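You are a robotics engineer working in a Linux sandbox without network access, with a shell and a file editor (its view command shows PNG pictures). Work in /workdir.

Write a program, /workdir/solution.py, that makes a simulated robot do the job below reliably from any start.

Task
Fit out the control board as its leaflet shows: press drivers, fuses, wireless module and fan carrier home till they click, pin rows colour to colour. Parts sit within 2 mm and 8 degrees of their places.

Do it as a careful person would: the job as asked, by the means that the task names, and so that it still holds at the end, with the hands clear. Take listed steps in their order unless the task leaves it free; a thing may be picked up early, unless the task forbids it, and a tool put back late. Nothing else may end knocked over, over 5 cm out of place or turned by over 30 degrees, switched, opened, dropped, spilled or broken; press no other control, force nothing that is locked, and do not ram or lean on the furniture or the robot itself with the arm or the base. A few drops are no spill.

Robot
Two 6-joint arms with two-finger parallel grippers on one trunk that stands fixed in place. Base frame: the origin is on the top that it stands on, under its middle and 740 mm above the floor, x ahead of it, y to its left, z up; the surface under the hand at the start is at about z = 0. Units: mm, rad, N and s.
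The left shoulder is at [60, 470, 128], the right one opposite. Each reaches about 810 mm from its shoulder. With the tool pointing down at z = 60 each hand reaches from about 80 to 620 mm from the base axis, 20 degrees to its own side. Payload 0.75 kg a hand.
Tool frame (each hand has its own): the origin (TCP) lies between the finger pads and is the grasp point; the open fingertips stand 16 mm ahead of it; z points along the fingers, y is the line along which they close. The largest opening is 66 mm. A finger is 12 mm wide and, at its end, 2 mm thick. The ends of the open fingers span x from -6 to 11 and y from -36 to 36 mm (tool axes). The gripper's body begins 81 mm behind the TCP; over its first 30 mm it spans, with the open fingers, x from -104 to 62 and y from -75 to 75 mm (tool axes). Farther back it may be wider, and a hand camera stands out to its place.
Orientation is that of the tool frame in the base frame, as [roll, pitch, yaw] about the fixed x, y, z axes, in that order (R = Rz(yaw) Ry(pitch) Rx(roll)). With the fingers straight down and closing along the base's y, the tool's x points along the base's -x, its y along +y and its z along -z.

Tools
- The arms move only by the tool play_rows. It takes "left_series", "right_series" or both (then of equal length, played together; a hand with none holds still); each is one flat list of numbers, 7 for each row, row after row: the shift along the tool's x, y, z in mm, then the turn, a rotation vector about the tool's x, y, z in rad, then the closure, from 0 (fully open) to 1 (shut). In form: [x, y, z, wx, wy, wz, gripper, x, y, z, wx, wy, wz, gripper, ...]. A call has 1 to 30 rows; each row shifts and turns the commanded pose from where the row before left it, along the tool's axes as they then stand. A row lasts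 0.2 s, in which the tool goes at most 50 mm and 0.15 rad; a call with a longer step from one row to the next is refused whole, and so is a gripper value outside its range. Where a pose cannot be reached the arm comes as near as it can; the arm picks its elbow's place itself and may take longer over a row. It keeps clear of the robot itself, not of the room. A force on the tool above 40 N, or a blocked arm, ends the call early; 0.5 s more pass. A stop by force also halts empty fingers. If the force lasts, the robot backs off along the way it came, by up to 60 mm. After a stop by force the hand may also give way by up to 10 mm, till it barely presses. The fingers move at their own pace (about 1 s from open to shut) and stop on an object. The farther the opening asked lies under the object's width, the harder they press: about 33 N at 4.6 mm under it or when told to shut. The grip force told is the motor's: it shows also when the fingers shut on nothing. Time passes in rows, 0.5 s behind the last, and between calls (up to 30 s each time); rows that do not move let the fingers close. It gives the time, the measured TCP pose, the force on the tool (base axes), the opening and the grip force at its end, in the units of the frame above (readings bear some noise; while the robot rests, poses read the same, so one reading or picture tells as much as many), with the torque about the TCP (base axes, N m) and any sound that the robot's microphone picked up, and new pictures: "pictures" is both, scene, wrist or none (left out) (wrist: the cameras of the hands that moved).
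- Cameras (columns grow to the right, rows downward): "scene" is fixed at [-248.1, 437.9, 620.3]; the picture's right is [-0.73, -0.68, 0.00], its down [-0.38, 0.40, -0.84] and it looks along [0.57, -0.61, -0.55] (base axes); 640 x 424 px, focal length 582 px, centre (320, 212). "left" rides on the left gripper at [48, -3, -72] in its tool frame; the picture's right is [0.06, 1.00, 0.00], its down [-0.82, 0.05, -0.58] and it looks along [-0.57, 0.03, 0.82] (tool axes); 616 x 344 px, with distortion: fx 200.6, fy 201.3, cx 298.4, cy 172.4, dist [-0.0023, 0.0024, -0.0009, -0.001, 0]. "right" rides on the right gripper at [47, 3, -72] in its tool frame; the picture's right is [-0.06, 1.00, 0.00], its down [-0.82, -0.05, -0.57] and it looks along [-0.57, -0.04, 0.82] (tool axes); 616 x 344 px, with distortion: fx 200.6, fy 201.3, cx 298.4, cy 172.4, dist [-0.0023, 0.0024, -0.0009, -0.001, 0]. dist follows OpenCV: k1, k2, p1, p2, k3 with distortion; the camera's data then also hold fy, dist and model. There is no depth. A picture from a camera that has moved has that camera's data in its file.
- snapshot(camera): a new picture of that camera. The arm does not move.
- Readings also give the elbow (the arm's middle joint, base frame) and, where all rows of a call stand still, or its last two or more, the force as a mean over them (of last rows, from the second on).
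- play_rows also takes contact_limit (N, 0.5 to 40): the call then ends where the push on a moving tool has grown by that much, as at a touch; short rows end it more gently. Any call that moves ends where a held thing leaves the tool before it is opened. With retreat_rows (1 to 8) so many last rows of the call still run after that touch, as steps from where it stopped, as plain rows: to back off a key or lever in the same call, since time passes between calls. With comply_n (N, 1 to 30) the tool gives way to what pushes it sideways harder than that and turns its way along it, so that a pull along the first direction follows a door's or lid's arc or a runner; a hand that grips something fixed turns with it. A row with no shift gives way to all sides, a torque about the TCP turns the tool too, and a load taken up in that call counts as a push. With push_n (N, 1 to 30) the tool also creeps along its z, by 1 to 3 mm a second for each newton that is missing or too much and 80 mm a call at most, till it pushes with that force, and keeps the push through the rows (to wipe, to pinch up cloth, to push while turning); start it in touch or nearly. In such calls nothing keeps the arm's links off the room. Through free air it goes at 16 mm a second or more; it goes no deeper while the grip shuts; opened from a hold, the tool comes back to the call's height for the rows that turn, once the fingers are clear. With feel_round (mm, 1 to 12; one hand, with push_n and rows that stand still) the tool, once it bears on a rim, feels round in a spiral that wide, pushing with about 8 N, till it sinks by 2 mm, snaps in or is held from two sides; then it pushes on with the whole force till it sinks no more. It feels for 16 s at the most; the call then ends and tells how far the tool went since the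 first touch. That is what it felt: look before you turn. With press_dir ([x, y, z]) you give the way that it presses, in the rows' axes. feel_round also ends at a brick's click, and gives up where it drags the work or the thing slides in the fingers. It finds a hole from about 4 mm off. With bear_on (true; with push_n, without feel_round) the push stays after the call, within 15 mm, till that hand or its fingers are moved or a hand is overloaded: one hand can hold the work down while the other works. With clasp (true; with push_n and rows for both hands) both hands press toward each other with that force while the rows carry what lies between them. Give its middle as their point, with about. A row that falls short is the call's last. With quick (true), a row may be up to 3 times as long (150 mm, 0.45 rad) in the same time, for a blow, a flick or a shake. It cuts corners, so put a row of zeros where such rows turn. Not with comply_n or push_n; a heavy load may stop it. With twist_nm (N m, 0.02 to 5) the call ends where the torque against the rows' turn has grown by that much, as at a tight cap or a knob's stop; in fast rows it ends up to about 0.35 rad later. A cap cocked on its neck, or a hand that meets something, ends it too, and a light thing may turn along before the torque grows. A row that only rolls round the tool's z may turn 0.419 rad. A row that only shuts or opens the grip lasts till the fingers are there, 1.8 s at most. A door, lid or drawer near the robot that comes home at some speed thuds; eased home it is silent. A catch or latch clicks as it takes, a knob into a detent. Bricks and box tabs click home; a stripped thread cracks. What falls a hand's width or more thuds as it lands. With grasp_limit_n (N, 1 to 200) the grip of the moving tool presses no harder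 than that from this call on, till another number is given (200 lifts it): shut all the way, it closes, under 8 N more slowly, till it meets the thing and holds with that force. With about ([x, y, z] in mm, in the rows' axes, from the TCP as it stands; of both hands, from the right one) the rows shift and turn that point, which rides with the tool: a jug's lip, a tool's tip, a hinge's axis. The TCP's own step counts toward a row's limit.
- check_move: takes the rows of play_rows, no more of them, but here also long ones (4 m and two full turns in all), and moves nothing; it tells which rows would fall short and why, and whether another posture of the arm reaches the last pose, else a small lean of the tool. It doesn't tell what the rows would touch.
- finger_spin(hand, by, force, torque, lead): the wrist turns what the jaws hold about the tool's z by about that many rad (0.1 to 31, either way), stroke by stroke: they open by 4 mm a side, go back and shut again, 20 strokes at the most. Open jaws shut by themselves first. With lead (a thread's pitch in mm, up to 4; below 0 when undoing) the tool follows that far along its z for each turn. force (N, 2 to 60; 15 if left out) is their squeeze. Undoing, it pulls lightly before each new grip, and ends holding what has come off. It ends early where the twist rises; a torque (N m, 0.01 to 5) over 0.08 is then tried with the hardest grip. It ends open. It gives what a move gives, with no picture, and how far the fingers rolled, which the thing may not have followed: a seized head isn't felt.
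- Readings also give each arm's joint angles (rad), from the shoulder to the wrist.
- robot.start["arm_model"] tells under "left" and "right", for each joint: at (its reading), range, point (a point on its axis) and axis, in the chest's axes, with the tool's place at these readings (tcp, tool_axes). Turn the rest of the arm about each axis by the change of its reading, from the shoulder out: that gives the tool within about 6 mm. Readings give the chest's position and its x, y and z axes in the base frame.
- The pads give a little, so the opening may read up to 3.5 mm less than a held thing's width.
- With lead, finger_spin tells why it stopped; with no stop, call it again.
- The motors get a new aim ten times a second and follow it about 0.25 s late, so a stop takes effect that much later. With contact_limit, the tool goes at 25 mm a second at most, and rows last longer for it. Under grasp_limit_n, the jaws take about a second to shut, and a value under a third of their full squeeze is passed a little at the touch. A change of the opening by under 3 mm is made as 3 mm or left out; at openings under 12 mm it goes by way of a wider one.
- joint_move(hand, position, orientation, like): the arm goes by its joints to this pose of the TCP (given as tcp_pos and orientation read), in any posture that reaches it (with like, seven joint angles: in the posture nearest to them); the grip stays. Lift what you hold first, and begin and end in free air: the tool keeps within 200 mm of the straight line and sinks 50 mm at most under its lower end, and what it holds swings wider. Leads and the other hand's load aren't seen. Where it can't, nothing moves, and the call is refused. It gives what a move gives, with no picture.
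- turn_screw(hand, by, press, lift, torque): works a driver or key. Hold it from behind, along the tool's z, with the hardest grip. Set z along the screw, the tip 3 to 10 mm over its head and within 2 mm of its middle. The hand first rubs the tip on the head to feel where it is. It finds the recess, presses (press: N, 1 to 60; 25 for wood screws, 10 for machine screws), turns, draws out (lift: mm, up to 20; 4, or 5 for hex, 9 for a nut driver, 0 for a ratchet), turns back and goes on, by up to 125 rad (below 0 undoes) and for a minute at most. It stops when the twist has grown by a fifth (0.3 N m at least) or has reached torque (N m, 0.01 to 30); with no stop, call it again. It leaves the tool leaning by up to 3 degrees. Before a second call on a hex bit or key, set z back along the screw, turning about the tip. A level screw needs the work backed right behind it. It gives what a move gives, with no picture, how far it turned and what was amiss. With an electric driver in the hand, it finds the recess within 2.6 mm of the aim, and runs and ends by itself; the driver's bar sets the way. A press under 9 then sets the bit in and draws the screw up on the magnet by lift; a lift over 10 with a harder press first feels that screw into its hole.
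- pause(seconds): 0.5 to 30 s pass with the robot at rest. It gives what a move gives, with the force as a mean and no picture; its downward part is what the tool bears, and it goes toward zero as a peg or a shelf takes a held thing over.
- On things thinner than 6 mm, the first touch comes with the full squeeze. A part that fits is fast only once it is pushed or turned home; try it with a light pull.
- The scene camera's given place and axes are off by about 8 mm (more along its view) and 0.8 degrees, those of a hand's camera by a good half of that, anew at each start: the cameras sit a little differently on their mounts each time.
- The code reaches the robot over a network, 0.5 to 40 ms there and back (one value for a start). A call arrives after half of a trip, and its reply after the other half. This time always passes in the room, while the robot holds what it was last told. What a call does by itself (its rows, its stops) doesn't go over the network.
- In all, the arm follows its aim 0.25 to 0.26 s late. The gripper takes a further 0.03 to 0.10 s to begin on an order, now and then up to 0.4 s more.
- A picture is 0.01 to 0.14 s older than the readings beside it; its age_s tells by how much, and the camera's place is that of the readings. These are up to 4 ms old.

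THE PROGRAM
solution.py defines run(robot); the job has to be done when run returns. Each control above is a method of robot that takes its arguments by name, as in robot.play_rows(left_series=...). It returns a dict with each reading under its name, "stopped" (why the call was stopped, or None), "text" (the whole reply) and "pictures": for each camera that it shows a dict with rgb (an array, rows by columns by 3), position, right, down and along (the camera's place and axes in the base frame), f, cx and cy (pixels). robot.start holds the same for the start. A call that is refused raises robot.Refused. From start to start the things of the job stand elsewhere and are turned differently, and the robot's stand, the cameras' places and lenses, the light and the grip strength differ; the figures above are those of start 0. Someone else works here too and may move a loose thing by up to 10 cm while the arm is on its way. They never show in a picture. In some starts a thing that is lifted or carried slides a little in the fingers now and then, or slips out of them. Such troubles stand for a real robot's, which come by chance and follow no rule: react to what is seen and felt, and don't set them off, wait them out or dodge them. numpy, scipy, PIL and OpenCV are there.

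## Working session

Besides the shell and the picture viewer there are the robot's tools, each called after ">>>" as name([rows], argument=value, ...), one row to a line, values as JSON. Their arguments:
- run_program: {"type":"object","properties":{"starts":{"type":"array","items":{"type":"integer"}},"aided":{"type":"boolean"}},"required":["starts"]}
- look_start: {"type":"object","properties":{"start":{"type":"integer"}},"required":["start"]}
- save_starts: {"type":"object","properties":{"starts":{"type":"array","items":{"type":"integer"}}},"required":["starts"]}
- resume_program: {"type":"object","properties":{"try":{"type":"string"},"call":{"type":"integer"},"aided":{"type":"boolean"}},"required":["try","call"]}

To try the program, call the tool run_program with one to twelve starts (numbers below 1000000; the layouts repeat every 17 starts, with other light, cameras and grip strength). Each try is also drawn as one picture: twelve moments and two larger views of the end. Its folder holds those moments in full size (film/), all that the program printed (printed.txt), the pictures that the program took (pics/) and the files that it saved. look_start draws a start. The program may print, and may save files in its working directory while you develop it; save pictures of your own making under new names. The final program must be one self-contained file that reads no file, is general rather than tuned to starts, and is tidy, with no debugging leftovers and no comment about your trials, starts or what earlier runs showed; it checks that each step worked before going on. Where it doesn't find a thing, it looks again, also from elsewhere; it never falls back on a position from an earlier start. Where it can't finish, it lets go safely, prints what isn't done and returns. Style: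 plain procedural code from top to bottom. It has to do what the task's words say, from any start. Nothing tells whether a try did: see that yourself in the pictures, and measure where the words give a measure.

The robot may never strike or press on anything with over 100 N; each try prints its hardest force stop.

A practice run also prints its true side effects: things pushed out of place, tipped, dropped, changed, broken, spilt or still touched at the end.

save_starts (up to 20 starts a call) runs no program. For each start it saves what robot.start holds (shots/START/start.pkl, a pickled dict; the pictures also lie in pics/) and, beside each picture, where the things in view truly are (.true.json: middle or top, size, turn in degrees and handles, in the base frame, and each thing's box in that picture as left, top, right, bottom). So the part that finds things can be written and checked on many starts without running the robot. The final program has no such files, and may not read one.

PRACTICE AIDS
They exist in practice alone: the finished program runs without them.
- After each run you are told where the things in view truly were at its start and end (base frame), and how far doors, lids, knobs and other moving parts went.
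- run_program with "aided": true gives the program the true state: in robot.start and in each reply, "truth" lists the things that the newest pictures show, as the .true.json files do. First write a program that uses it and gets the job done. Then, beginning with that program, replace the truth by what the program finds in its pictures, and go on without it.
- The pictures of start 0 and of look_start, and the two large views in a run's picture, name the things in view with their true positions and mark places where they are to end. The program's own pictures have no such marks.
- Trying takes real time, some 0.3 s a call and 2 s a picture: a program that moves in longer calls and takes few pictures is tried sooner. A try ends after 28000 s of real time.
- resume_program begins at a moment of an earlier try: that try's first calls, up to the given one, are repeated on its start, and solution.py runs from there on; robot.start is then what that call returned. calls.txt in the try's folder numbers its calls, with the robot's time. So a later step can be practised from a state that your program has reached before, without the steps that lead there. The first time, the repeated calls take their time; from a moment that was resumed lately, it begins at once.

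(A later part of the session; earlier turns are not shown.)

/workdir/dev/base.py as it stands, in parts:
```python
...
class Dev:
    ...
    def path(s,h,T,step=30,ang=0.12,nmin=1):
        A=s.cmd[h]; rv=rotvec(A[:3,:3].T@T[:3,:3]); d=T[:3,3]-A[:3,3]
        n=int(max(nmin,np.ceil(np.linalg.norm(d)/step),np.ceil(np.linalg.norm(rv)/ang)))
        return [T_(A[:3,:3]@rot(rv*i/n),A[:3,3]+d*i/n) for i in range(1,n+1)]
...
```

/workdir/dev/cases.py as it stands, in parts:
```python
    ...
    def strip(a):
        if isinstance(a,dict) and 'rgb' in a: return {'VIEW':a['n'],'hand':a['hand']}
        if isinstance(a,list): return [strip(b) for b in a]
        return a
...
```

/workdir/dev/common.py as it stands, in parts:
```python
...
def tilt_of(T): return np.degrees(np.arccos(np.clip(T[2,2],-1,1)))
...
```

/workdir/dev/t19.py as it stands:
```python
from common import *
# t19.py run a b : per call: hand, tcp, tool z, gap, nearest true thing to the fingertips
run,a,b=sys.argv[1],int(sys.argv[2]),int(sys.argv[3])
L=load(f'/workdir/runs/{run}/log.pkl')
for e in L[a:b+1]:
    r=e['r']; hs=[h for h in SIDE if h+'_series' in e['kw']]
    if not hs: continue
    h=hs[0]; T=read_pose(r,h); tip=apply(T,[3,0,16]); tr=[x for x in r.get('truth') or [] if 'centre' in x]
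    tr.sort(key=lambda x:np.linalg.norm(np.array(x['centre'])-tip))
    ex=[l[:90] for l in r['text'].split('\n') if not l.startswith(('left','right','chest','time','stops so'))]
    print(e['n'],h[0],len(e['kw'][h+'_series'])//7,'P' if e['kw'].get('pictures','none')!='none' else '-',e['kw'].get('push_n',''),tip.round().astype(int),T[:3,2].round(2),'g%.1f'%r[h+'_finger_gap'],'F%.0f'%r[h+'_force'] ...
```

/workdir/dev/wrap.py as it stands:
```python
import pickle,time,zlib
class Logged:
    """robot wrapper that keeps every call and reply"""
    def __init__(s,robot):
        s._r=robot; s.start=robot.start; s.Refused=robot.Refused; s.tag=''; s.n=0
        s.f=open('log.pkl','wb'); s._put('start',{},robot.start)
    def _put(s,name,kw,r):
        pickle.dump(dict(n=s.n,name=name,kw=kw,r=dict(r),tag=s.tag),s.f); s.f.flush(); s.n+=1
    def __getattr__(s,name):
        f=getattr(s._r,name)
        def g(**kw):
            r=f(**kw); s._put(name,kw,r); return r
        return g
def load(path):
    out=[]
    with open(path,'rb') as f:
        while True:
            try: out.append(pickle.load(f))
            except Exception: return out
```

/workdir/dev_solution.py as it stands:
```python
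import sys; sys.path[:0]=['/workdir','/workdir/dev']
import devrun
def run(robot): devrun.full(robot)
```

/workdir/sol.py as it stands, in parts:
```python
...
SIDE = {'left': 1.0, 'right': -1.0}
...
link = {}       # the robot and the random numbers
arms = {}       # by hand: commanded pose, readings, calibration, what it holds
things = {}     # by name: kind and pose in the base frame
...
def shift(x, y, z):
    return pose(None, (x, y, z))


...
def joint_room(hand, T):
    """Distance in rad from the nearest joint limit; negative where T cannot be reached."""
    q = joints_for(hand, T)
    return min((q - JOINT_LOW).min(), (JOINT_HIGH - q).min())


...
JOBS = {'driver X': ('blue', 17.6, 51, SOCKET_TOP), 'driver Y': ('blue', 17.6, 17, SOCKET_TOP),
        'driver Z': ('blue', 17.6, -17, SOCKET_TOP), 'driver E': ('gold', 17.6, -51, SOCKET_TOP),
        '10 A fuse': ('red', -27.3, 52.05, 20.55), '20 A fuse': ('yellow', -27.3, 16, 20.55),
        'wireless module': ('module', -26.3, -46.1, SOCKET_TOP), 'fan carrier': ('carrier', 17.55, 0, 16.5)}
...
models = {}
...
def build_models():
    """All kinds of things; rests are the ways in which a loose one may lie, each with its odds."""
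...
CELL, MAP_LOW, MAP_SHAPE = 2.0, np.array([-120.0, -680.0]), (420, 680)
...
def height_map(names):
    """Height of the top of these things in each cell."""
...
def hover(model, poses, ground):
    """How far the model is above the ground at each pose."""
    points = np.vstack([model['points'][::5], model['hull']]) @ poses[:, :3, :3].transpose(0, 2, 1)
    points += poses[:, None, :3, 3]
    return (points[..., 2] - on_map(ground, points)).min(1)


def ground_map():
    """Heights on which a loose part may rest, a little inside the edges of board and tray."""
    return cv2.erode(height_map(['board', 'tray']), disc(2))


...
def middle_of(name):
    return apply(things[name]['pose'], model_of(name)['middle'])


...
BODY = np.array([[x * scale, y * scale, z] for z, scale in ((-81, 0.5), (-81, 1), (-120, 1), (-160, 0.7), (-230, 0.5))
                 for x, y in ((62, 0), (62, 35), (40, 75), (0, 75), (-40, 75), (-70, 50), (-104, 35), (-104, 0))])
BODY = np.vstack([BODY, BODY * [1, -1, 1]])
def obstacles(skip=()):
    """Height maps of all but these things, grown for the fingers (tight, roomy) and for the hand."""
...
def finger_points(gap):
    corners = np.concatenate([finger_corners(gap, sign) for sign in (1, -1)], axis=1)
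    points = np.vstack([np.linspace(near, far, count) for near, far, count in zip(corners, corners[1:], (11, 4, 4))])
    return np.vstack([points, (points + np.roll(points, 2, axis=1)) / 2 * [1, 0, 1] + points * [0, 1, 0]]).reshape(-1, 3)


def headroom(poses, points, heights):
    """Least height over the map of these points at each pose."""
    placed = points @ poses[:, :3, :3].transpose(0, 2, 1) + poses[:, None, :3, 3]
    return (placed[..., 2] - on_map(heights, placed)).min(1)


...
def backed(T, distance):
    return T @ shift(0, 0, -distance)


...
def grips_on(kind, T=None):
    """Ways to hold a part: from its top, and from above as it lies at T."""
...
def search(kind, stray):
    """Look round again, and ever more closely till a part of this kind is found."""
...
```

```bash
cd /workdir && cp final.py final_022.py && cp dev_solution.py solution.py && ls runs/020_start5 | head -40; grep -n '==' runs/020_start5/dev.txt; sed -n '/== 10 A fuse 0/,$p' runs/020_start5/dev.txt | head -70; cat dev/common.py dev/cases.py
```

```text
calls.txt
cases.pkl
dev.txt
film
film.png
log.pkl
pics
printed.txt
solution.py
state_162.pkl
state_199.pkl
state_211.pkl
state_22.pkl
state_224.pkl
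state_237.pkl
state_250.pkl
state_263.pkl
state_276.pkl
state_289.pkl
state_50.pkl
state_99.pkl
2:== driver X 0 call 22 cpu 29
35:== driver Y 0 call 50 cpu 35
65:== driver Z 0 call 99 cpu 45
103:== driver E 0 call 162 cpu 56
123:== 10 A fuse 0 call 199 cpu 61
133:== 10 A fuse 1 call 211 cpu 63
135:== 10 A fuse 2 call 224 cpu 72
137:== 10 A fuse 3 call 237 cpu 82
139:== 10 A fuse 4 call 250 cpu 91
141:== 10 A fuse 5 call 263 cpu 99
143:== 10 A fuse 6 call 276 cpu 107
145:== 10 A fuse 7 call 289 cpu 115
== 10 A fuse 0 call 199 cpu 61
   grip right pass 1 1.0 5 [ 0. -0. -1.] [ 392. -120.   17.]
   relocate 10 A fuse [ 0.2 -0.3  1.3 -1.1  0.2 -0.1] 0.73
   grip right pass 1 1.0 5 [-0.  0. -1.] [ 391. -120.   17.]
   relocate 10 A fuse [-0.1  0.1 -0.5  0.7  0.1 -0.1] 0.77
   at [ 0.52  0.45 -1.15 -0.   -0.01 -0.  ] [-9.6 -9.9  0. ]
   gap right 17.8 19 32.9 [-7.  -7.5  2. ]
   set down right [178.   1.   2.] [-0. -0. -1.]
   STOPPED right stopped in row 7 (right hand): the held thing left the tool; the commanded pose is now the measured one 0.0 [-4.5 -7.8 -2.6]
10 A fuse: it slipped from the right hand
== 10 A fuse 1 call 211 cpu 63
10 A fuse: no way to grip the 10 A fuse
== 10 A fuse 2 call 224 cpu 72
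10 A fuse: no way to grip the 10 A fuse
== 10 A fuse 3 call 237 cpu 82
10 A fuse: no way to grip the 10 A fuse
== 10 A fuse 4 call 250 cpu 91
10 A fuse: no way to grip the 10 A fuse
== 10 A fuse 5 call 263 cpu 99
10 A fuse: no way to grip the 10 A fuse
== 10 A fuse 6 call 276 cpu 107
10 A fuse: no way to grip the 10 A fuse
== 10 A fuse 7 call 289 cpu 115
10 A fuse: no way to grip the 10 A fuse
giving up on the 10 A fuse
not done: 10 A fuse, 20 A fuse, wireless module, fan carrier
cpu 123 mem 309
import sys; sys.path[:0]=['/workdir','/workdir/dev']
import sol
from sol import *
import pickle,types,time,os,json
from wrap import load
np.set_printoptions(precision=2,suppress=True,linewidth=170)
RUNS=['007_start0','007_start3']+['008_start%d'%s for s in(4,5,6,8,9,13,14,16)]
def tile(ims,cols,name):
    h=max(i.shape[0] for i in ims); w=max(i.shape[1] for i in ims)
    ims=[cv2.copyMakeBorder(np.ascontiguousarray(i),0,h-i.shape[0],0,w-i.shape[1],cv2.BORDER_CONSTANT) for i in ims]
    while len(ims)%cols: ims.append(np.zeros_like(ims[0]))
    cv2.imwrite(name,np.vstack([np.hstack(ims[i:i+cols]) for i in range(0,len(ims),cols)]))
def open_run(run):
    L=load(f'/workdir/runs/{run}/log.pkl'); begin(types.SimpleNamespace(start=L[0]['r'])); V=[]
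    for e in L[1:]:
        if 'left_tcp_pos' in e['r']: note_readings(e['r'])
        for h in e['r'].get('pictures') or {}:
            if h in SIDE: v=view_from(e['r'],h); v['tag']=e['tag']; v['n']=e['n']; V.append(v)
    return L,V
def overlay(view,model,T,sc=3,pad=10,win=None,label=''):
    win=window(view,model,T,pad) if win is None else win
    if win[2]-win[0]<2 or win[3]-win[1]<2: return np.zeros((10,10,3),np.uint8)
    lab,z=render(view,model,T,win,sc)
    im=cv2.resize(np.ascontiguousarray(view['rgb'][win[1]:win[3],win[0]:win[2],::-1]),None,fx=sc,fy=sc,interpolation=cv2.INTER_CUBIC)
    e=np.zeros(lab.shape,bool); e[:,:-1]|=lab[:,1:]!=lab[:,:-1]; e[:-1]|=lab[1:]!=lab[:-1]
    im[e]=(im[e]*0.45+np.array([255,255,0])*0.55).astype(np.uint8); im=np.ascontiguousarray(im[::-1,::-1])
    cv2.putText(im,label,(2,12),0,0.4,(0,255,255),1); return im
def open_state(run,tag='survey'):
    L,V=open_run(run); a,t,c,n=pickle.load(open(f'/workdir/runs/{run}/state_{tag}.pkl','rb')); arms.update(a); things.update(t); link['clutter']=c
    return L,V
def jac(hand,q):
    T=forward(hand,q); R=T[:3,:3]; cols=[]
    for k in range(6):
        s=between(T,forward(hand,q+1e-5*np.eye(6)[k]))/1e-5; cols.append(np.r_[R@s[:3]/1000,R@s[3:]])
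    return np.array(cols).T
def open_resumed(run,state):
    L=load(f'/workdir/runs/{run}/log.pkl'); a,t,c,n=pickle.load(open(state,'rb')); arms.update(a); things.clear(); things.update(t); link.update(clutter=c,random=np.random.default_rng(0)); V=[]
    for e in L[1:]:
        if 'left_tcp_pos' in e['r']: note_readings(e['r'])
        for h in e['r'].get('pictures') or {}:
            if h in SIDE: v=view_from(e['r'],h); v['tag']=e['tag']; v['n']=e['n']; V.append(v)
    return L,V
import copy
R18=['018_start%d'%s for s in(0,3,6,7,14,16)]
def each_case(run,fns):
    L=load(f'/workdir/runs/{run}/log.pkl'); C=load(f'/workdir/runs/{run}/cases.pkl')
    if not models: build_models()
    for c in C:
        if c['fn'] not in fns: continue
        def back(a):
            if isinstance(a,dict) and 'VIEW' in a:
                k=a['VIEW']; j=k
                while 'left_tcp_pos' not in L[j]['r']: j-=1
                note_readings(L[j]['r']); v=view_from(L[k]['r'],a['hand']); v['n']=k; return v
            if isinstance(a,list): return [back(b) for b in a]
            return a
        arms.update(copy.deepcopy(c['arms'])); args=[back(a) for a in c['args']]
        arms.update(copy.deepcopy(c['arms'])); things.clear(); things.update(copy.deepcopy(c['things']))
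        link.update(random=np.random.default_rng(0),clutter=c.get('clutter',np.zeros(MAP_SHAPE)).astype(np.float32))
        yield c,args,L
WORD=dict(blue='blue',gold='gold',red='red',yellow='yellow',module='wireless',carrier='carrier')
def true_of(L,n,kind,p,near=0):
    for k in sorted(range(max(n-near,0),min(n+near+1,len(L))),key=lambda k:abs(k-n)):
        tr=[x for x in L[k]['r'].get('truth') or [] if WORD[kind] in x['name']]
        if tr: return min(tr,key=lambda x:np.linalg.norm(np.array(x['centre'])-p))
def tilt_of(T): return np.degrees(np.arccos(np.clip(T[2,2],-1,1)))
def yaw_of(T):
    R=T[:3,:3]@turn('z',-90); return np.degrees(np.arctan2(R[1,0],R[0,0]))
"""record the vision calls of a run (live or replayed) as cases"""
import sys; sys.path[:0]=['/workdir','/workdir/dev']
import sol,pickle,copy,numpy as np
def install(R,path):
    f=open(path,'wb'); vf=sol.view_from
    def view_from(reply,hand):
        v=vf(reply,hand); v['n']=R.n-1; return v
    sol.view_from=view_from
    def strip(a):
        if isinstance(a,dict) and 'rgb' in a: return {'VIEW':a['n'],'hand':a['hand']}
        if isinstance(a,list): return [strip(b) for b in a]
        return a
    def wrap(name):
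        g=getattr(sol,name)
        def h(*a,**k):
            case=copy.deepcopy(dict(fn=name,n=R.n-1,args=[strip(b) for b in a],kw=k,arms=sol.arms,things=sol.things))
            if name in('find_loose_things',): case['clutter']=sol.link['clutter'].astype(np.uint8)
            try: return g(*a,**k)
            finally:
                case['after']=copy.deepcopy((sol.arms,sol.things)); pickle.dump(case,f); f.flush()
        setattr(sol,name,h)
    for name in('relocate','see_load','see_board','find_loose_things','close_on'):
        if hasattr(sol,name): wrap(name)
```

```bash
cd /workdir/dev && cat > t30.py <<'E'
from common import *
# t30.py run state name : why no grip
run,st,name=sys.argv[1:4]
build_models()
a,t,c,n=pickle.load(open(f'/workdir/runs/{run}/state_{st}.pkl','rb')); arms.update(a); things.update(t); link.update(clutter=c,random=np.random.default_rng(0))
for k in things: print(k,middle_of(k),'tilt %.0f'%tilt_of(things[k]['pose']),things[k].get('quality'),things[k].get('seated'))
maps=obstacles([name]); T=things[name]['pose']; print(T)
T = shift(0, 0, np.clip(-hover(models[JOBS[name][0]], T[None], ground_map())[0], 0, 3)) @ T
for hand in SIDE:
  for grip in sorted(grips_on(JOBS[name][0], T), key=lambda each: each['cost'])[:int(sys.argv[4]) if len(sys.argv)>4 else 12]:
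    tool=T@grip['tool']; poses = np.array([backed(tool, distance) for distance in (0, 8, 20, 45)])
    fingers = np.vstack([finger_points(grip['width'] + 5), finger_points(grip['width'])[:8]])
    print(hand,grip['use'],grip['axis'],'%.1f'%grip['cost'],tool[:3,2],'reach %.2f body %.0f fingers %.1f'%(min(joint_room(hand, U) for U in poses[[0, -1]]),headroom(poses, BODY, maps[2]).min(),headroom(poses, fingers, maps[0]).min()))
h=np.maximum(height_map(list(things)),link['clutter']); im=cv2.applyColorMap(np.clip(h*2,0,255).astype(np.uint8),cv2.COLORMAP_JET)
p=((middle_of(name)[:2]-MAP_LOW)/CELL).astype(int); cv2.circle(im,(int(p[1]),int(p[0])),8,(255,255,255),1)
cv2.imwrite('/workdir/v/a.png',im[::-1,::-1])
E
python t30.py 020_start5 224 '10 A fuse'
```

```text
board [ 281.16 -124.57   10.36] tilt 0 None None
tray [278.94 110.6    7.01] tilt 0 None None
leaflet [ 551.26 -162.    131.99] tilt 0 None None
second leaflet [581.   485.32 131.98] tilt 0 None None
extruder [281.09 477.07  53.  ] tilt 0 None None
driver X [299.48 -73.25  26.71] tilt 0 None True
driver Y [ 299.96 -107.01   26.49] tilt 0 None True
driver Z [ 300.21 -141.04   26.35] tilt 0 None True
driver E [ 300.61 -175.08   26.28] tilt 0 None True
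fan carrier [ 293.91 -351.05   24.29] tilt 2 0.7706453601748912 None
20 A fuse [ 153.74 -165.17    2.59] tilt 90 0.3839441653441069 None
wireless module [389.18 212.9    7.39] tilt 0 0.2556524803169171 None
10 A fuse [422.27 -61.91   1.84] tilt 90 0.6626462175355536 None
[[  0.    -0.67   0.74 420.09]
 [ -0.     0.74   0.67 -63.87]
 [ -1.    -0.     0.     1.83]
 [  0.     0.     0.     1.  ]]
left pass 1 1.0 [ 0. -0. -1.] reach -0.18 body -118 fingers -10.6
left pass 1 1.0 [ 0. -0. -1.] reach -0.18 body -58 fingers 0.0
left pass 1 2.3 [ 0. -0. -1.] reach -0.18 body -117 fingers -10.2
left pass 1 2.3 [ 0. -0. -1.] reach -0.18 body -57 fingers 0.4
left pass 1 2.5 [-0.15 -0.14 -0.98] reach -0.18 body -178 fingers -40.2
left pass 1 2.5 [-0.15 -0.14 -0.98] reach -0.18 body -91 fingers -22.3
left pass 1 2.5 [ 0.16  0.14 -0.98] reach -0.18 body -73 fingers 0.2
left pass 1 2.5 [ 0.16  0.14 -0.98] reach -0.18 body -16 fingers 0.2
left move 2 3.0 [ 0.  0. -1.] reach -0.18 body -82 fingers -10.7
left move 2 3.0 [ 0.  0. -1.] reach -0.18 body -70 fingers -5.4
left pass 1 3.5 [ 0. -0. -1.] reach -0.18 body -117 fingers -9.8
left pass 1 3.5 [ 0. -0. -1.] reach -0.18 body -57 fingers 0.8
right pass 1 1.0 [ 0. -0. -1.] reach 0.33 body -118 fingers -10.6
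right pass 1 1.0 [ 0. -0. -1.] reach -0.10 body -58 fingers 0.0
right pass 1 2.3 [ 0. -0. -1.] reach 0.33 body -117 fingers -10.2
right pass 1 2.3 [ 0. -0. -1.] reach -0.10 body -57 fingers 0.4
right pass 1 2.5 [-0.15 -0.14 -0.98] reach -0.18 body -178 fingers -40.2
right pass 1 2.5 [-0.15 -0.14 -0.98] reach -0.18 body -91 fingers -22.3
right pass 1 2.5 [ 0.16  0.14 -0.98] reach 0.49 body -73 fingers 0.2
right pass 1 2.5 [ 0.16  0.14 -0.98] reach -0.08 body -16 fingers 0.2
right move 2 3.0 [ 0.  0. -1.] reach 0.36 body -82 fingers -10.7
right move 2 3.0 [ 0.  0. -1.] reach 0.35 body -70 fingers -5.4
right pass 1 3.5 [ 0. -0. -1.] reach 0.33 body -117 fingers -9.8
right pass 1 3.5 [ 0. -0. -1.] reach -0.10 body -57 fingers 0.8
```

View /workdir/v/a.png

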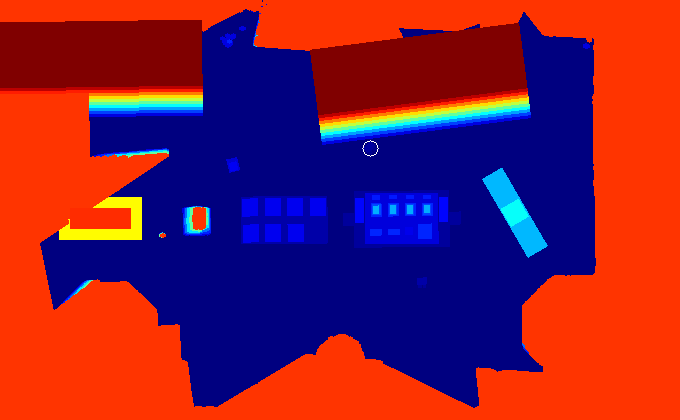

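```bash
cd /workdir/dev && python t30.py 020_start5 224 '10 A fuse' 200 | grep right | sort -k12 -n -r | awk '{print}' | sed 's/\[ /[/' | python -c "
import sys,re
rows=[l.strip() for l in sys.stdin]
def key(l):
    m=re.search(r'reach (\S+) body (\S+) fingers (\S+)',l); return float(m[2])
for l in sorted(rows,key=key,reverse=True)[:30]: print(l)
"; python t19.py 020_start5 200 212
```

```text
right move 2 10.3 [0.41 -0.46 -0.79] reach 0.14 body 10 fingers -0.9
right move 2 9.0 [0.41 -0.46 -0.79] reach 0.14 body 9 fingers -1.3
right move 2 7.8 [0.41 -0.46 -0.79] reach 0.14 body 9 fingers -1.6
right pass 1 6.6 [0.32  0.28 -0.91] reach -0.01 body 7 fingers -0.1
right pass 1 5.4 [0.32  0.28 -0.91] reach -0.01 body 6 fingers -0.4
right pass 1 4.1 [0.32  0.28 -0.91] reach -0.01 body 6 fingers -0.8
right pass 1 8.3 [0.46  0.41 -0.79] reach 0.01 body 5 fingers -0.9
right pass 1 7.0 [0.46  0.41 -0.79] reach 0.01 body 4 fingers -1.3
right pass 1 6.6 [0.32  0.28 -0.91] reach 0.37 body 4 fingers -0.0
right pass 1 5.8 [0.46  0.41 -0.79] reach 0.01 body 4 fingers -1.6
right pass 1 5.4 [0.32  0.28 -0.91] reach 0.37 body 3 fingers -0.4
right pass 1 4.1 [0.32  0.28 -0.91] reach 0.37 body 3 fingers -0.8
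right move 2 9.0 [0.41 -0.46 -0.79] reach 0.12 body -2 fingers -1.3
right move 2 8.6 [0.28 -0.31 -0.91] reach 0.25 body -2 fingers -0.1
right move 2 7.8 [0.41 -0.46 -0.79] reach 0.12 body -2 fingers -1.7
right move 2 10.3 [0.41 -0.46 -0.79] reach 0.12 body -2 fingers -1.0
right move 2 7.4 [0.28 -0.31 -0.91] reach 0.25 body -3 fingers -0.4
right move 2 6.1 [0.28 -0.31 -0.91] reach 0.25 body -3 fingers -0.8
right move 2 8.6 [0.28 -0.31 -0.91] reach 0.26 body -11 fingers -0.0
right move 2 7.4 [0.28 -0.31 -0.91] reach 0.26 body -12 fingers -0.4
right move 2 6.1 [0.28 -0.31 -0.91] reach 0.26 body -12 fingers -0.8
right pass 1 5.0 [0.16  0.14 -0.98] reach -0.08 body -15 fingers 1.0
right pass 1 3.8 [0.16  0.14 -0.98] reach -0.08 body -16 fingers 0.6
right pass 1 2.5 [0.16  0.14 -0.98] reach -0.08 body -16 fingers 0.2
right pass 1 8.3 [0.46  0.41 -0.79] reach -0.01 body -25 fingers -1.0
right pass 1 7.0 [0.46  0.41 -0.79] reach -0.01 body -26 fingers -1.3
right pass 1 5.8 [0.46  0.41 -0.79] reach -0.01 body -26 fingers -1.7
right move 2 7.0 [0.14 -0.15 -0.98] reach 0.33 body -38 fingers -0.4
right move 2 7.0 [0.14 -0.15 -0.98] reach 0.32 body -39 fingers 1.0
right move 2 5.8 [0.14 -0.15 -0.98] reach 0.32 body -40 fingers 0.6
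200 r 18 P  [ 398 -138   34] [-0.01  0.34 -0.94] g40.3 F4 [('red fuse', [397, -123, 3], -89, 90)]
201 r 14 P  [ 395 -128   66] [-0.02 -0.02 -1.  ] g29.3 F-2 [('red fuse', [397, -123, 3], -89, 90)]
202 r 2 P  [ 394 -127   30] [-0.02 -0.01 -1.  ] g29.3 F4 [('red fuse', [397, -123, 3], -89, 90)]
203 r 5 -  [ 394 -128    2] [-0.02 -0.02 -1.  ] g29.3 F5 [('red fuse', [397, -123, 3], -89, 90)]
204 r 1 -  [ 394 -127    0] [-0.02 -0.01 -1.  ] g29.5 F13 [('red fuse', [397, -123, 3], -89, 90)]
205 r 1 -  [ 394 -127    0] [-0.02 -0.01 -1.  ] g29.3 F2 [('red fuse', [397, -123, 3], -89, 90)]
206 r 1 -  [ 395 -127    0] [-0.02 -0.02 -1.  ] g29.3 F0 [('red fuse', [397, -123, 3], -89, 90)]
207 r 1 -  [ 395 -128    3] [-0.02 -0.02 -1.  ] g29.3 F0 [('red fuse', [397, -123, 3], -89, 90)]
208 r 1 -  [ 395 -127    3] [-0.03 -0.01 -1.  ] g17.8 F2 [('red fuse', [397, -123, 3], -89, 90)]
209 r 6 -  [ 395 -126   39] [-0.03 -0.02 -1.  ] g17.8 F-7 [('red fuse', [397, -123, 40], -89, 90)]
210 r 13 -  [294 -54  74] [-0.02 -0.04 -1.  ] g0.0 F-3 [('blue motor driver', [299, -75, 26], -90, 1)] stopped in row 7 (right hand): the held thing left the tool; the commanded pose is now the
211 r 26 -  [ 195 -335  184] [-0.02  0.01 -1.  ] g0.0 F3 [('fan carrier', [290, -353, 24], 30, 0)]
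212 l 8 P  [213  94 134] [-0.3   0.01 -0.95] g66.0 F-3 [('blue motor driver', [299, -75, 26], -90, 1)]
```

View /workdir/runs/020_start5/film.png

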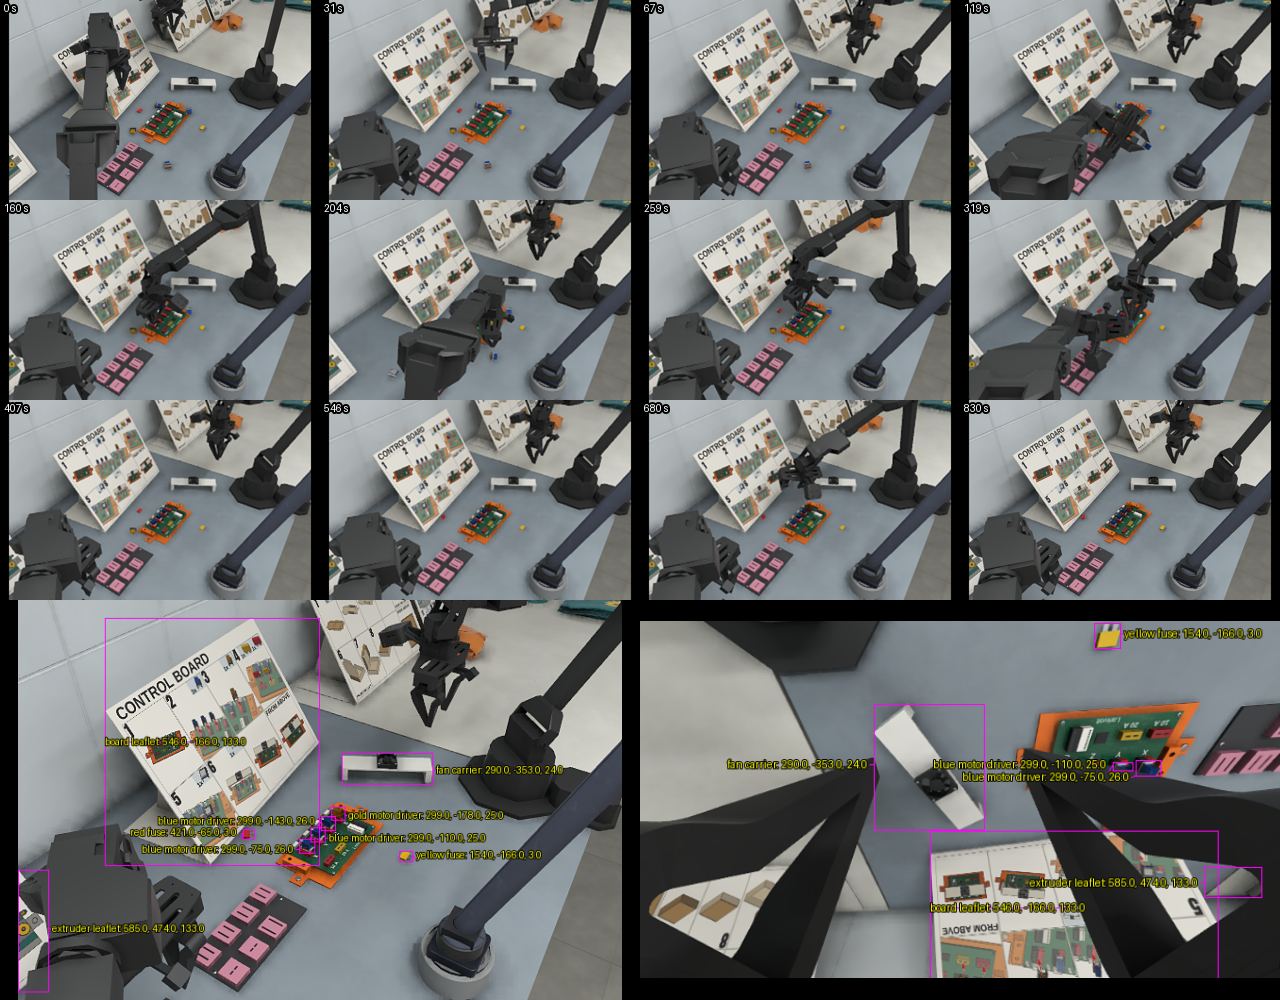

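```bash
cd /workdir && for d in runs/019_start* runs/020_start* runs/021_start*; do f=$d/dev.txt; [ -f $f ] || f=$d/printed.txt; python - $f <<'P'
import sys,re
L=open(sys.argv[1]).read().split('\n'); name=''
for i,l in enumerate(L):
    if l.startswith('=='): name=l[3:].split(' call')[0]
    if l.startswith('   grip '): g=l.strip()
    if l.startswith('   at ') and 'fuse' in name:
        nxt=[x for x in L[i+1:i+9]]
        slip=any('slipped' in x or 'missed' in x for x in nxt)
        print(sys.argv[1].split('/')[1],name,g[5:60],'|',l.strip()[:28],l.split('] [')[-1],L[i+1].split()[2],'SLIP' if slip else '')
P
done
```

```text
019_start0 10 A fuse 0 left pass 1 1.0 5 [ 0.  0. -1.] [152.  47.  17.] | at [ 0.89  0.23 -0.42  0.01   0.1 -0.2  0.8] 17.8 
019_start0 20 A fuse 0 left pass 1 1.1 5 [ 0. -0. -1.] [381. 120.  17.] | at [ 0.85 -0.96  0.19  0.    -8.1  9.4  0.3] 17.8 
019_start14 10 A fuse 0 right pass 1 1.0 5 [-0. -0. -1.] [ 141. -272.   17.] | at [-0.07  0.54  0.01 -0.    0.7 0.3 6.1] 17.8 
019_start14 10 A fuse 0 left pass 1 1.0 5 [-0. -0. -1.] [175.  -1.  17.] | at [-1.15 -0.67 -0.37  0.    -3.7 13.3  1.1] 17.8 
019_start14 20 A fuse 0 left pass 1 5.2 5 [ 0.  0. -1.] [379.  18.  18.] | at [-0.57 -0.2  -0.08 -0.     0.8 -1.8  4. ] 17.8 
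019_start16 10 A fuse 0 left pass 1 6.6 5 [ 0.11 -0.18 -0.98] [360. -34.  19.] | at [-0.13 -0.47  0.11  0.    -4.3  6.7  2.7] 17.9 
019_start16 20 A fuse 0 left pass 1 1.0 5 [-0. -0. -1.] [368.  74.  17.] | at [-0.01  0.29 -1.21 -0.    -3.7  6.2  2.2] 17.9 
019_start3 10 A fuse 0 left pass 1 1.1 5 [ 0.  0. -1.] [198. 170.  17.] | at [-0.07  0.93 -0.71  0.    -0.7  0.5  2.5] 17.9 
019_start3 20 A fuse 0 right seat 0 0.0 5 [-0.02  0.   -1.  ] [ 380. -169.   5 | at [-0.12 -0.16  0.69  0.    -3.9 -3.5  1.8] 39.0 
019_start3 20 A fuse 2 left move 0 9.2 5 [-0.32 -0.28 -0.91] [309. -64.  16.] | at [ 0.29 -0.66  0.47  0.     4.  -5.2  3.2] 4.1 
019_start3 20 A fuse 2 left pass 1 1.0 5 [ 0.  0. -1.] [177.  -3.  21.] | at [-0.26  0.08 -0.36 -0.     0.1 -2.4  5.1] 17.9 
019_start6 10 A fuse 0 left pass 1 9.1 5 [ 0.2  -0.04 -0.98] [268.  93.  21.] | at [-0.64  0.08 -0.31 -0.     0.8 -2.2  4.5] 17.9 
019_start6 20 A fuse 0 left pass 1 1.3 5 [ 0.  0. -1.] [465.  57.  17.] | at [ 0.21  0.15 -0.04  0.     6.8 -7.9  1.5] 17.9 
019_start7 10 A fuse 0 left move 2 3.0 5 [-0. -0. -1.] [229. -15.  17.] | at [ 0.03 -0.23  0.78 -0.01  -5.9 16.8 -0.3] 17.8 
019_start7 10 A fuse 0 left pass 1 1.0 5 [-0.  0. -1.] [251.  -0.  17.] | at [-0.06 -0.29  0.28  0.    -6.1 14.4 -0.9] 17.8 
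019_start7 20 A fuse 0 left pass 1 1.1 5 [-0.  0. -1.] [213. 186.  17.] | at [-0.51  0.17 -0.35 -0.     1.8 -1.2  4.6] 17.8 
020_start1 10 A fuse 0 left pass 1 1.0 5 [ 0.  0. -1.] [388. 113.  17.] | at [ 1.61  1.23 -1.25  0.    -2.2  3.2  2.6] 18.0 
020_start1 20 A fuse 0 left pass 1 1.0 5 [-0.  0. -1.] [431. 186.  17.] | at [-0.82 -0.2   0.1   0.01  -6.5  5.8 -1.8] 18.0 
020_start2 10 A fuse 0 right pass 1 1.0 5 [ 0.  0. -1.] [460. -89.  18.] | at [ 0.28  0.44  0.4  -0.    2.5 1.2 9.2] 17.8 
020_start2 10 A fuse 0 left pass 1 1.0 5 [-0.  0. -1.] [235.   0.  17.] | at [ 0.27 -0.15  0.58 -0.     1.2 -3.3  8.9] 17.8 
020_start2 20 A fuse 0 left pass 1 1.1 5 [-0.  0. -1.] [202. -77.  17.] | at [ 0.77 -1.73  0.48 -0.    -4.  23.   0.9] 17.8 
020_start4 10 A fuse 0 left pass 1 1.1 5 [ 0.  0. -1.] [378.  -9.  17.] | at [-0.46  0.47 -0.66 -0.    -9.8 12.7 -0.7] 18.0 
020_start4 10 A fuse 0 right pass 1 7.9 5 [-0.21 -0.04 -0.98] [390. -65.  21.] | at [ 0.39 -0.78 -2.23 -0.    -6.3 -6.  -3.5] 0.0 SLIP
020_start4 10 A fuse 1 right pass 1 6.5 5 [-0.21 -0.   -0.98] [390. -72.  21.] | at [ 1.13  0.14 -1.    0.    -10.9 -10.4  -0.4] 18.0 SLIP
020_start4 10 A fuse 2 right pass 1 1.1 5 [-0. -0. -1.] [407. -73.  17.] | at [-0.03  0.45  0.47  0.    -5.1 -5.   0.7] 18.0 
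020_start4 10 A fuse 2 left pass 1 1.0 5 [ 0. -0. -1.] [178. -15.  17.] | at [ 0.52 -0.25  0.49 -0.    -0.2 -2.   3.6] 18.0 
020_start4 20 A fuse 0 left pass 1 1.1 5 [ 0. -0. -1.] [235.   1.  17.] | at [-0.03  0.53  0.19  0.     0.7 -2.   4.3] 18.0 
020_start5 10 A fuse 0 right pass 1 1.0 5 [-0.  0. -1.] [ 391. -120.   17.] | at [ 0.52  0.45 -1.15 -0.    -9.6 -9.9  0. ] 17.8 SLIP
020_start8 10 A fuse 0 left pass 1 1.1 5 [-0. -0. -1.] [157. -61.  17.] | at [ 0.22 -0.13 -0.59  0.    -2.7 10.6  1.1] 17.8 
020_start8 20 A fuse 0 right move 2 7.5 5 [ 0. -0. -1.] [391. -96.  18.] | at [-0.36 -1.95  1.49 -0.    -6.6 -9.3 -1. ] 17.4 
020_start8 20 A fuse 0 left pass 1 1.0 5 [ 0. -0. -1.] [222.   0.  17.] | at [-0.16  0.    0.2  -0.     0.1 -3.1  3.4] 17.8 
020_start9 10 A fuse 0 left pass 1 5.1 5 [-0.2   0.07 -0.98] [123.  75.  19.] | at [-0.1   0.06  0.59  0.01  -2.2  9.8  1.2] 17.8 
020_start9 20 A fuse 0 left pass 1 1.1 5 [-0. -0. -1.] [222.  25.  17.] | at [ 0.19 -0.49  0.63 -0.    -6.  13.8  0.7] 17.8 
021_start10 10 A fuse 0 left pass 1 1.0 5 [-0.  0. -1.] [239. -52.  18.] | at [-0.04 -0.18  0.63 -0.    -6.7 17.5  1.3] 18.0 
021_start10 20 A fuse 0 left pass 1 1.1 5 [-0.  0. -1.] [232.   7.  17.] | at [-0.28  0.43  0.51 -0.    -3.4  7.4  2.4] 18.0 
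021_start11 10 A fuse 0 left pass 1 4.0 5 [-0. -0. -1.] [408.  -2.  18.] | at [ 0.46 -0.07  1.17 -0.    -0.1 -0.5  2.1] 17.6 SLIP
021_start11 10 A fuse 1 left pass 1 1.0 5 [-0.  0. -1.] [304.  -5.  17.] | at [0.4  0.27 0.9  0.01 0.01 -6.7  9.7 -1.7] 17.6 
021_start11 20 A fuse 0 left pass 1 12.0 5 [ 0.2   0.06 -0.98] [512.  70.  17.] | at [ 0.58 -0.32  0.31  0.     3.5 -6.2  8.5] 18.0 
021_start12 10 A fuse 0 left pass 1 1.2 5 [-0.  0. -1.] [225.  94.  17.] | at [-0.01 -0.48 -0.41 -0.01  -3.2  8.4 -0.2] 17.9 
021_start12 20 A fuse 0 left pass 1 1.0 5 [-0. -0. -1.] [500. 108.  17.] | at [-0.02 -0.03  1.19  0.    -14.5  11.    1.5] 17.9 
021_start13 10 A fuse 0 left pass 1 6.3 5 [ 0.2   0.07 -0.98] [437.   7.  19.] | at [-0.49 -0.73 -0.2  -0.01  -14.9  21.8  -1.9] 17.9 
021_start13 20 A fuse 0 right pass 1 1.0 5 [-0.  0. -1.] [ 220. -124.   17.] | at [-0.4  -0.25  0.61 -0.    -4.  -9.6  1.2] 17.9 
021_start13 20 A fuse 1 left pass 1 2.5 5 [ 0. -0. -1.] [172.  41.  18.] | at [ 0.74  1.59  0.36 -0.    -2.8 13.4  2.8] 17.9 
021_start15 10 A fuse 0 left pass 1 1.1 5 [-0.  0. -1.] [425. 142.  18.] | at [-0.62  0.17 -0.01  0.    -4.5  3.3  4.3] 17.9 
021_start15 20 A fuse 0 left pass 1 1.0 5 [ 0.  0. -1.] [244. 153.  17.] | at [-0.07 -0.51 -0.56 -0.     1.7 -1.   4.9] 17.9 
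```

```bash
cd /workdir/dev && cat > t31.py <<'E'
from common import *
import glob
for d in sorted(glob.glob('/workdir/runs/0[12][890123]_start*')):
    if not os.path.exists(d+'/log.pkl') or d.split('/')[-1]<'018': continue
    L=load(d+'/log.pkl')
    for e in L:
        if 'left the' in (e['r'].get('stopped') or ''):
            print('==',d.split('/')[-1],e['n'],e['tag'],flush=True)
            os.system(f"python t19.py {d.split('/')[-1]} {e['n']-3} {e['n']} | cut -c1-170")
            w={'10':'red','20':'yellow'}.get(e['tag'][:2],'driver')
            for k in range(e['n'],e['n']+16):
                tr=[x for x in L[k]['r'].get('truth') or [] if w in x['name']]
                if tr and w!='driver': print('   landed',k,tr[0]['centre'],tr[0].get('tilt')); break
E
python t31.py
```

```text
== 018_start3 322 20 A fuse
319 l 13 P  [276  51  83] [ 0.15 -0.05 -0.99] g66.0 F-2 [('wireless module', [336, 10, 11], 126, 18)]
320 l 19 P  [276  54  83] [-0.15  0.06 -0.99] g66.0 F-3 [('wireless module', [336, 10, 11], 126, 18)]
321 l 19 P  [281 412  90] [ 0.03 -0.12 -0.99] g31.6 F2 [('extruder cover', [281, 424, 85], -90, 0)] stopped in row 19 (left hand): the force on the tool passed its limit 
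322 l 13 -  [278 389 103] [ 0.01 -0.1  -0.99] g29.1 F3 [('cover nut', [281, 379, 97], -39, 0)] stopped in row 3 (left hand): the held thing left the tool; the commanded p
   landed 322 [311.0, -69.0, 9.0] 180
== 018_start7 153 driver Z
150 r 1 -  [ 347 -142   27] [ 0.01  0.2  -0.98] g19.2 F-0 [('blue motor driver', [349, -145, 27], -90, 11)]
151 r 5 P  [ 344 -150   30] [ 0.01  0.23 -0.97] g22.2 F-14 [('blue motor driver', [349, -146, 28], -90, 14)]
152 r 1 -  [ 343 -144   33] [ 0.01  0.24 -0.97] g9.2 F-8 [('blue motor driver', [349, -146, 28], -90, 16)]
153 r 4 -  [ 351 -153   56] [ 0.02  0.01 -1.  ] g0.0 F0 [('blue motor driver', [349, -146, 28], -90, 13)] stopped in row 4 (right hand): the held thing left the tool; the
== 018_start7 456 fan carrier
453 r 1 -  [ 350 -123   47] [-0.04  0.   -1.  ] g48.1 F2 [('fan carrier', [350, -126, 33], 90, 3)]
454 r 5 P  [ 356 -130   54] [-0.05 -0.04 -1.  ] g48.5 F-6 [('fan carrier', [351, -126, 34], 90, 5)]
455 r 1 -  [ 352 -130   55] [-0.07 -0.04 -1.  ] g39.2 F-4 [('fan carrier', [351, -126, 34], 90, 6)]
456 r 3 -  [ 352 -126   64] [ 0.01  0.02 -1.  ] g0.0 F-2 [('fan carrier', [353, -126, 36], 90, 10)] stopped in row 3 (right hand): the held thing left the tool; the commaTraceback (most recent call last):
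  File "/workdir/dev/t31.py", line 12, in <module>
    tr=[x for x in L[k]['r'].get('truth') or [] if w in x['name']]
                   ~^^^
IndexError: list index out of range
```

```bash
cd /workdir/dev && sed -i "s/<'018'/<'019'/; s/range(e\['n'\],e\['n'\]+16)/range(e['n'],min(e['n']+16,len(L)))/" t31.py && python t31.py
```

```text
== 020_start4 259 10 A fuse
256 r 1 -  [391 -69   7] [-0.24  0.05 -0.97] g28.8 F-1 [('red fuse', [391, -72, 4], 90, 98)]
257 r 1 -  [393 -69   8] [-0.23  0.05 -0.97] g28.8 F-0 [('red fuse', [391, -72, 4], 90, 98)]
258 r 1 -  [393 -69   9] [-0.23  0.05 -0.97] g18.0 F0 [('red fuse', [391, -72, 4], 90, 98)]
259 r 6 -  [394 -70  49] [-0.23  0.05 -0.97] g0.0 F-2 [('red fuse', [410, -73, 3], 88, 90)] stopped in row 6 (right hand): the held thing left the tool; the commanded pos
   landed 259 [410.0, -73.0, 3.0] 90
== 020_start5 210 10 A fuse
207 r 1 -  [ 395 -128    3] [-0.02 -0.02 -1.  ] g29.3 F0 [('red fuse', [397, -123, 3], -89, 90)]
208 r 1 -  [ 395 -127    3] [-0.03 -0.01 -1.  ] g17.8 F2 [('red fuse', [397, -123, 3], -89, 90)]
209 r 6 -  [ 395 -126   39] [-0.03 -0.02 -1.  ] g17.8 F-7 [('red fuse', [397, -123, 40], -89, 90)]
210 r 13 -  [294 -54  74] [-0.02 -0.04 -1.  ] g0.0 F-3 [('blue motor driver', [299, -75, 26], -90, 1)] stopped in row 7 (right hand): the held thing left the tool; the co
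   landed 210 [421.0, -65.0, 3.0] 90
== 021_start11 161 10 A fuse
158 l 1 -  [407  19   1] [ 0.01  0.07 -1.  ] g29.2 F2 [('red fuse', [399, 9, 3], -154, 90)]
159 l 1 -  [408  20   1] [ 0.01  0.07 -1.  ] g17.6 F4 [('red fuse', [400, 9, 3], -154, 90)]
160 l 5 -  [406  22  28] [-0.01  0.1  -1.  ] g18.0 F-3 [('red fuse', [397, 13, 29], -154, 88)]
161 l 30 -  [247  60 138] [-0.34 -0.3  -0.89] g0.0 F2 [('red fuse', [297, 2, 3], -14, 90)] stopped in row 17 (left hand): the held thing left the tool; the commanded pose
   landed 161 [297.0, 2.0, 3.0] 90
```

```bash
cd /workdir && sed -n '/== wireless module 0/,/== fan/p' runs/020_start9/dev.txt | cut -c1-200; echo; sed -n '/== driver Z 0/,/== driver E 0/p' runs/021_start15/dev.txt | cut -c1-200
```

```text
== wireless module 0 call 223 cpu 66
   grip right seat 1 0.0 5 [ 0. -0. -1.] [ 297. -379.   24.]
   relocate wireless module [-17.4  -1.   -0.1   0.   -0.2 178.3] 0.18
   grip right seat 1 0.1 5 [ 0.  0. -1.] [ 282. -369.   24.]
   relocate wireless module [23.4 -1.1  0.1 -0.2  0.2 -0.2] 0.2
   grip right seat 1 0.0 5 [ 0.01  0.   -1.  ] [ 265. -353.   24.]
   relocate wireless module [ 3.1  1.3  0.4  0.1 -0.1  1.1] 0.16
   STOPPED right stopped in row 2 (right hand): the force on the tool passed its limit at 58 N (the readings are from after the stop); the commanded pose is now the measured one 30.8 [ 0.1  1.  10.8]
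   STOPPED right stopped in row 1 (right hand): the force on the tool passed its limit at 42 N (the readings are from after the stop); the commanded pose is now the measured one 30.6 [-2.6 -1.7  4.9]
   at [ -4.91   4.1  -32.74  -0.06  -0.03  -0.01] [-2.6 -1.7  4.9]
   gap right 0.0 20.2 24.2 [ 0.2 -0.8  1.5]
wireless module: the grip missed
== wireless module 1 call 238 cpu 71
   grip left seat 0 1.0 5 [ 0.01 -0.   -1.  ] [478.  91.  24.]
   relocate wireless module [-0.1  0.2 -0.4 -0.1 -0.4  0.2] 0.33
   grip left seat 0 1.0 5 [ 0.  0. -1.] [479.  91.  24.]
   relocate wireless module [-0.3 -0.4  0.1 -0.   0.   0.1] 0.35
   at [-0.28  1.5   0.32 -0.01 -0.01 -0.  ] [-15.9  13.6  -2.7]
   gap left 24.3 25.4 31.4 [-12.6  11.5  -0.2]
   set down left [235.   0.   6.] [-0.    0.01 -1.  ]
   relocate wireless module [ 0.7  0.7  0.1 -0.   0.   0.7] 0.39
   grip right seat 1 0.0 5 [ 0.  0. -1.] [231.  -1.  24.]
   relocate wireless module [ 0.4  0.2 -0.4  0.1  0.1 -0.2] 0.27
   grip right seat 1 0.0 5 [ 0. -0. -1.] [230.  -1.  23.]
   relocate wireless module [ 0.2  0.4  0.2 -0.  -0.   0.1] 0.3
   at [-0.18 -0.29  0.23 -0.01 -0.    0.  ] [-2.  -6.2  1. ]
   gap right 19.3 20.2 31.0 [-2.7 -8.5  0.6]
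   load right [-0.2  0.1  0.4] [ 0.1  0.7 -0.4] own 779 flipped -337 gap 19.3
   load right [ 0.4  0.6 -0.1] [-0.   2.7 -1.2] own 769 flipped -270 gap 19.3
   board [-0.03 -0.02  0.34 -0.05 -0.07  0.25]
   load right [ 0.4  0.8 -0.2] [-0.5  2.6 -0.3] own 737 flipped -291 gap 19.3
   board [ 0.04  0.    0.37 -0.04 -0.07  0.19]
   over [ 0.72  0.03  8.08 -0.01 -0.12 -0.31]
   HEARD ['heard: snap']
   STOPPED right stopped in row 5 (right hand): it sank and bears again, or is held from two sides; the commanded pose is now the measured one 19.3 [-0.7  0.4  2.5]
   push 20 [': [-1.5, -0.2, -7.0]'] [-0.7  0.4  2.5] 19.3
   now [-0.5   0.4  -1.4   0.96 -0.85 -0.18]
== fan carrier 0 call 292 cpu 86

== driver Z 0 call 100 cpu 47
   grip left pass 0 6.0 5 [-0.  0. -1.] [332. 218.  20.]
   relocate driver Z [ 1.  -1.5 -0.2 -1.7 -0.3 -3.9] 0.61
   grip left pass 0 6.1 5 [-0.03  0.06 -1.  ] [332. 218.  21.]
   relocate driver Z [-1.2  0.7  1.5  1.9  1.8  4.3] 0.5
   STOPPED left stopped in row 1 (left hand): the force on the tool passed its limit at 44 N (the readings are from after the stop); the commanded pose is now the measured one 25.5 [-2.   0.4  5.8]
   at [ -3.48  -3.75 -12.81   0.05  -0.02   0.  ] [ 5.2 -3.5 11.2]
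   gap left 0.0 20.3 23.6 [3.5 1.4 6.2]
driver Z: the grip missed
== driver Z 1 call 113 cpu 50
   grip left pass 0 11.0 2.5 [-0.  0. -1.] [331. 217.  20.]
   relocate driver Z [-11.7  -0.5  -3.5  -2.5  14.2   5.6] 0.56
driver Z: no way to grip the driver Z
== driver Z 2 call 116 cpu 52
   grip left move 2 10.5 5 [-0.1   0.2  -0.98] [332. 208.  27.]
   relocate driver Z [ -2.8   2.8  -1.2 -12.4 -10.4  53.5] 0.58
driver Z: no way to grip the driver Z
== driver Z 3 call 132 cpu 62
   grip left move 2 21.8 2.5 [ 0.22 -0.17 -0.96] [328. 213.  22.]
   relocate driver Z [0.2 0.1 0.2 0.1 0.2 0. ] 0.65
   grip left move 2 18.7 2.5 [ 0.22 -0.17 -0.96] [328. 213.  21.]
   relocate driver Z [-0.1 -0.1  0.2 -0.  -0.1  0. ] 0.67
   at [ 0.52  0.44  0.26 -0.   -0.01  0.  ] [-1.3  2.3  2.3]
   gap left 21.9 23 33.4 [-0.5  3.   3.2]
   set down left [240.  -3.   9.] [ 0.06 -0.27 -0.96]
   relocate driver Z [  1.5  -0.1  -0.1  -0.4   0.  179. ] 0.6
   grip left pass 0 2.0 5 [-0. -0. -1.] [242.  -2.  20.]
   relocate driver Z [ -0.2  -0.1  -0.4  -0.5   3.8 175. ] 0.6
   grip left pass 0 2.1 5 [ 0.03  0.06 -1.  ] [242.  -3.  20.]
   relocate driver Z [-0.5 -0.1  1.4 -2.4  0.6  4.1] 0.49
   at [-0.03 -0.24 -0.11  0.    0.    0.01] [-2.   3.6 -4.8]
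   gap left 19.2 20.3 33.0 [ 0.  -1.6  0. ]
   load left [-1.1  0.2 -0.3] [-0.6  1.6  1.2] own 750 flipped -109 gap 19.2
   offered [-1.43  0.85 -0.6 ]
   gap right 9.5 11.2 33.1 [-4.7 -8.8  2. ]
   load right [ 1.1 -0.3  0.1] [ 0.6  0.6 -0.9] own 469 flipped -149 gap 9.3
   load right [ 0.3  0.2 -0.7] [-0.4  0.2  0.4] own 288 flipped -26 gap 9.1
   board [ 0.24  0.06 -0.28  0.03  0.05  0.12]
   load right [ 0.3  0.1 -0.7] [-0.5  0.   0.6] own 361 flipped -33 gap 9.1
   board [ 0.64  0.3  -0.09  0.03  0.06  0.1 ]
   over [-0.09 -0.04  6.73  0.08  0.04  0.21]
   HEARD ['heard: snap']
   STOPPED right stopped in row 5 (right hand): it sank and bears again, or is held from two sides; the commanded pose is now the measured one 9.1 [-1.2 -1.8  1.3]
   push 20 [': [-0.9, -0.4, -6.0]'] [-1.2 -1.8  1.3] 9.1
   now [-0.42  0.25 -1.92  0.97 -0.74  0.4 ]
== driver E 0 call 188 cpu 79
```

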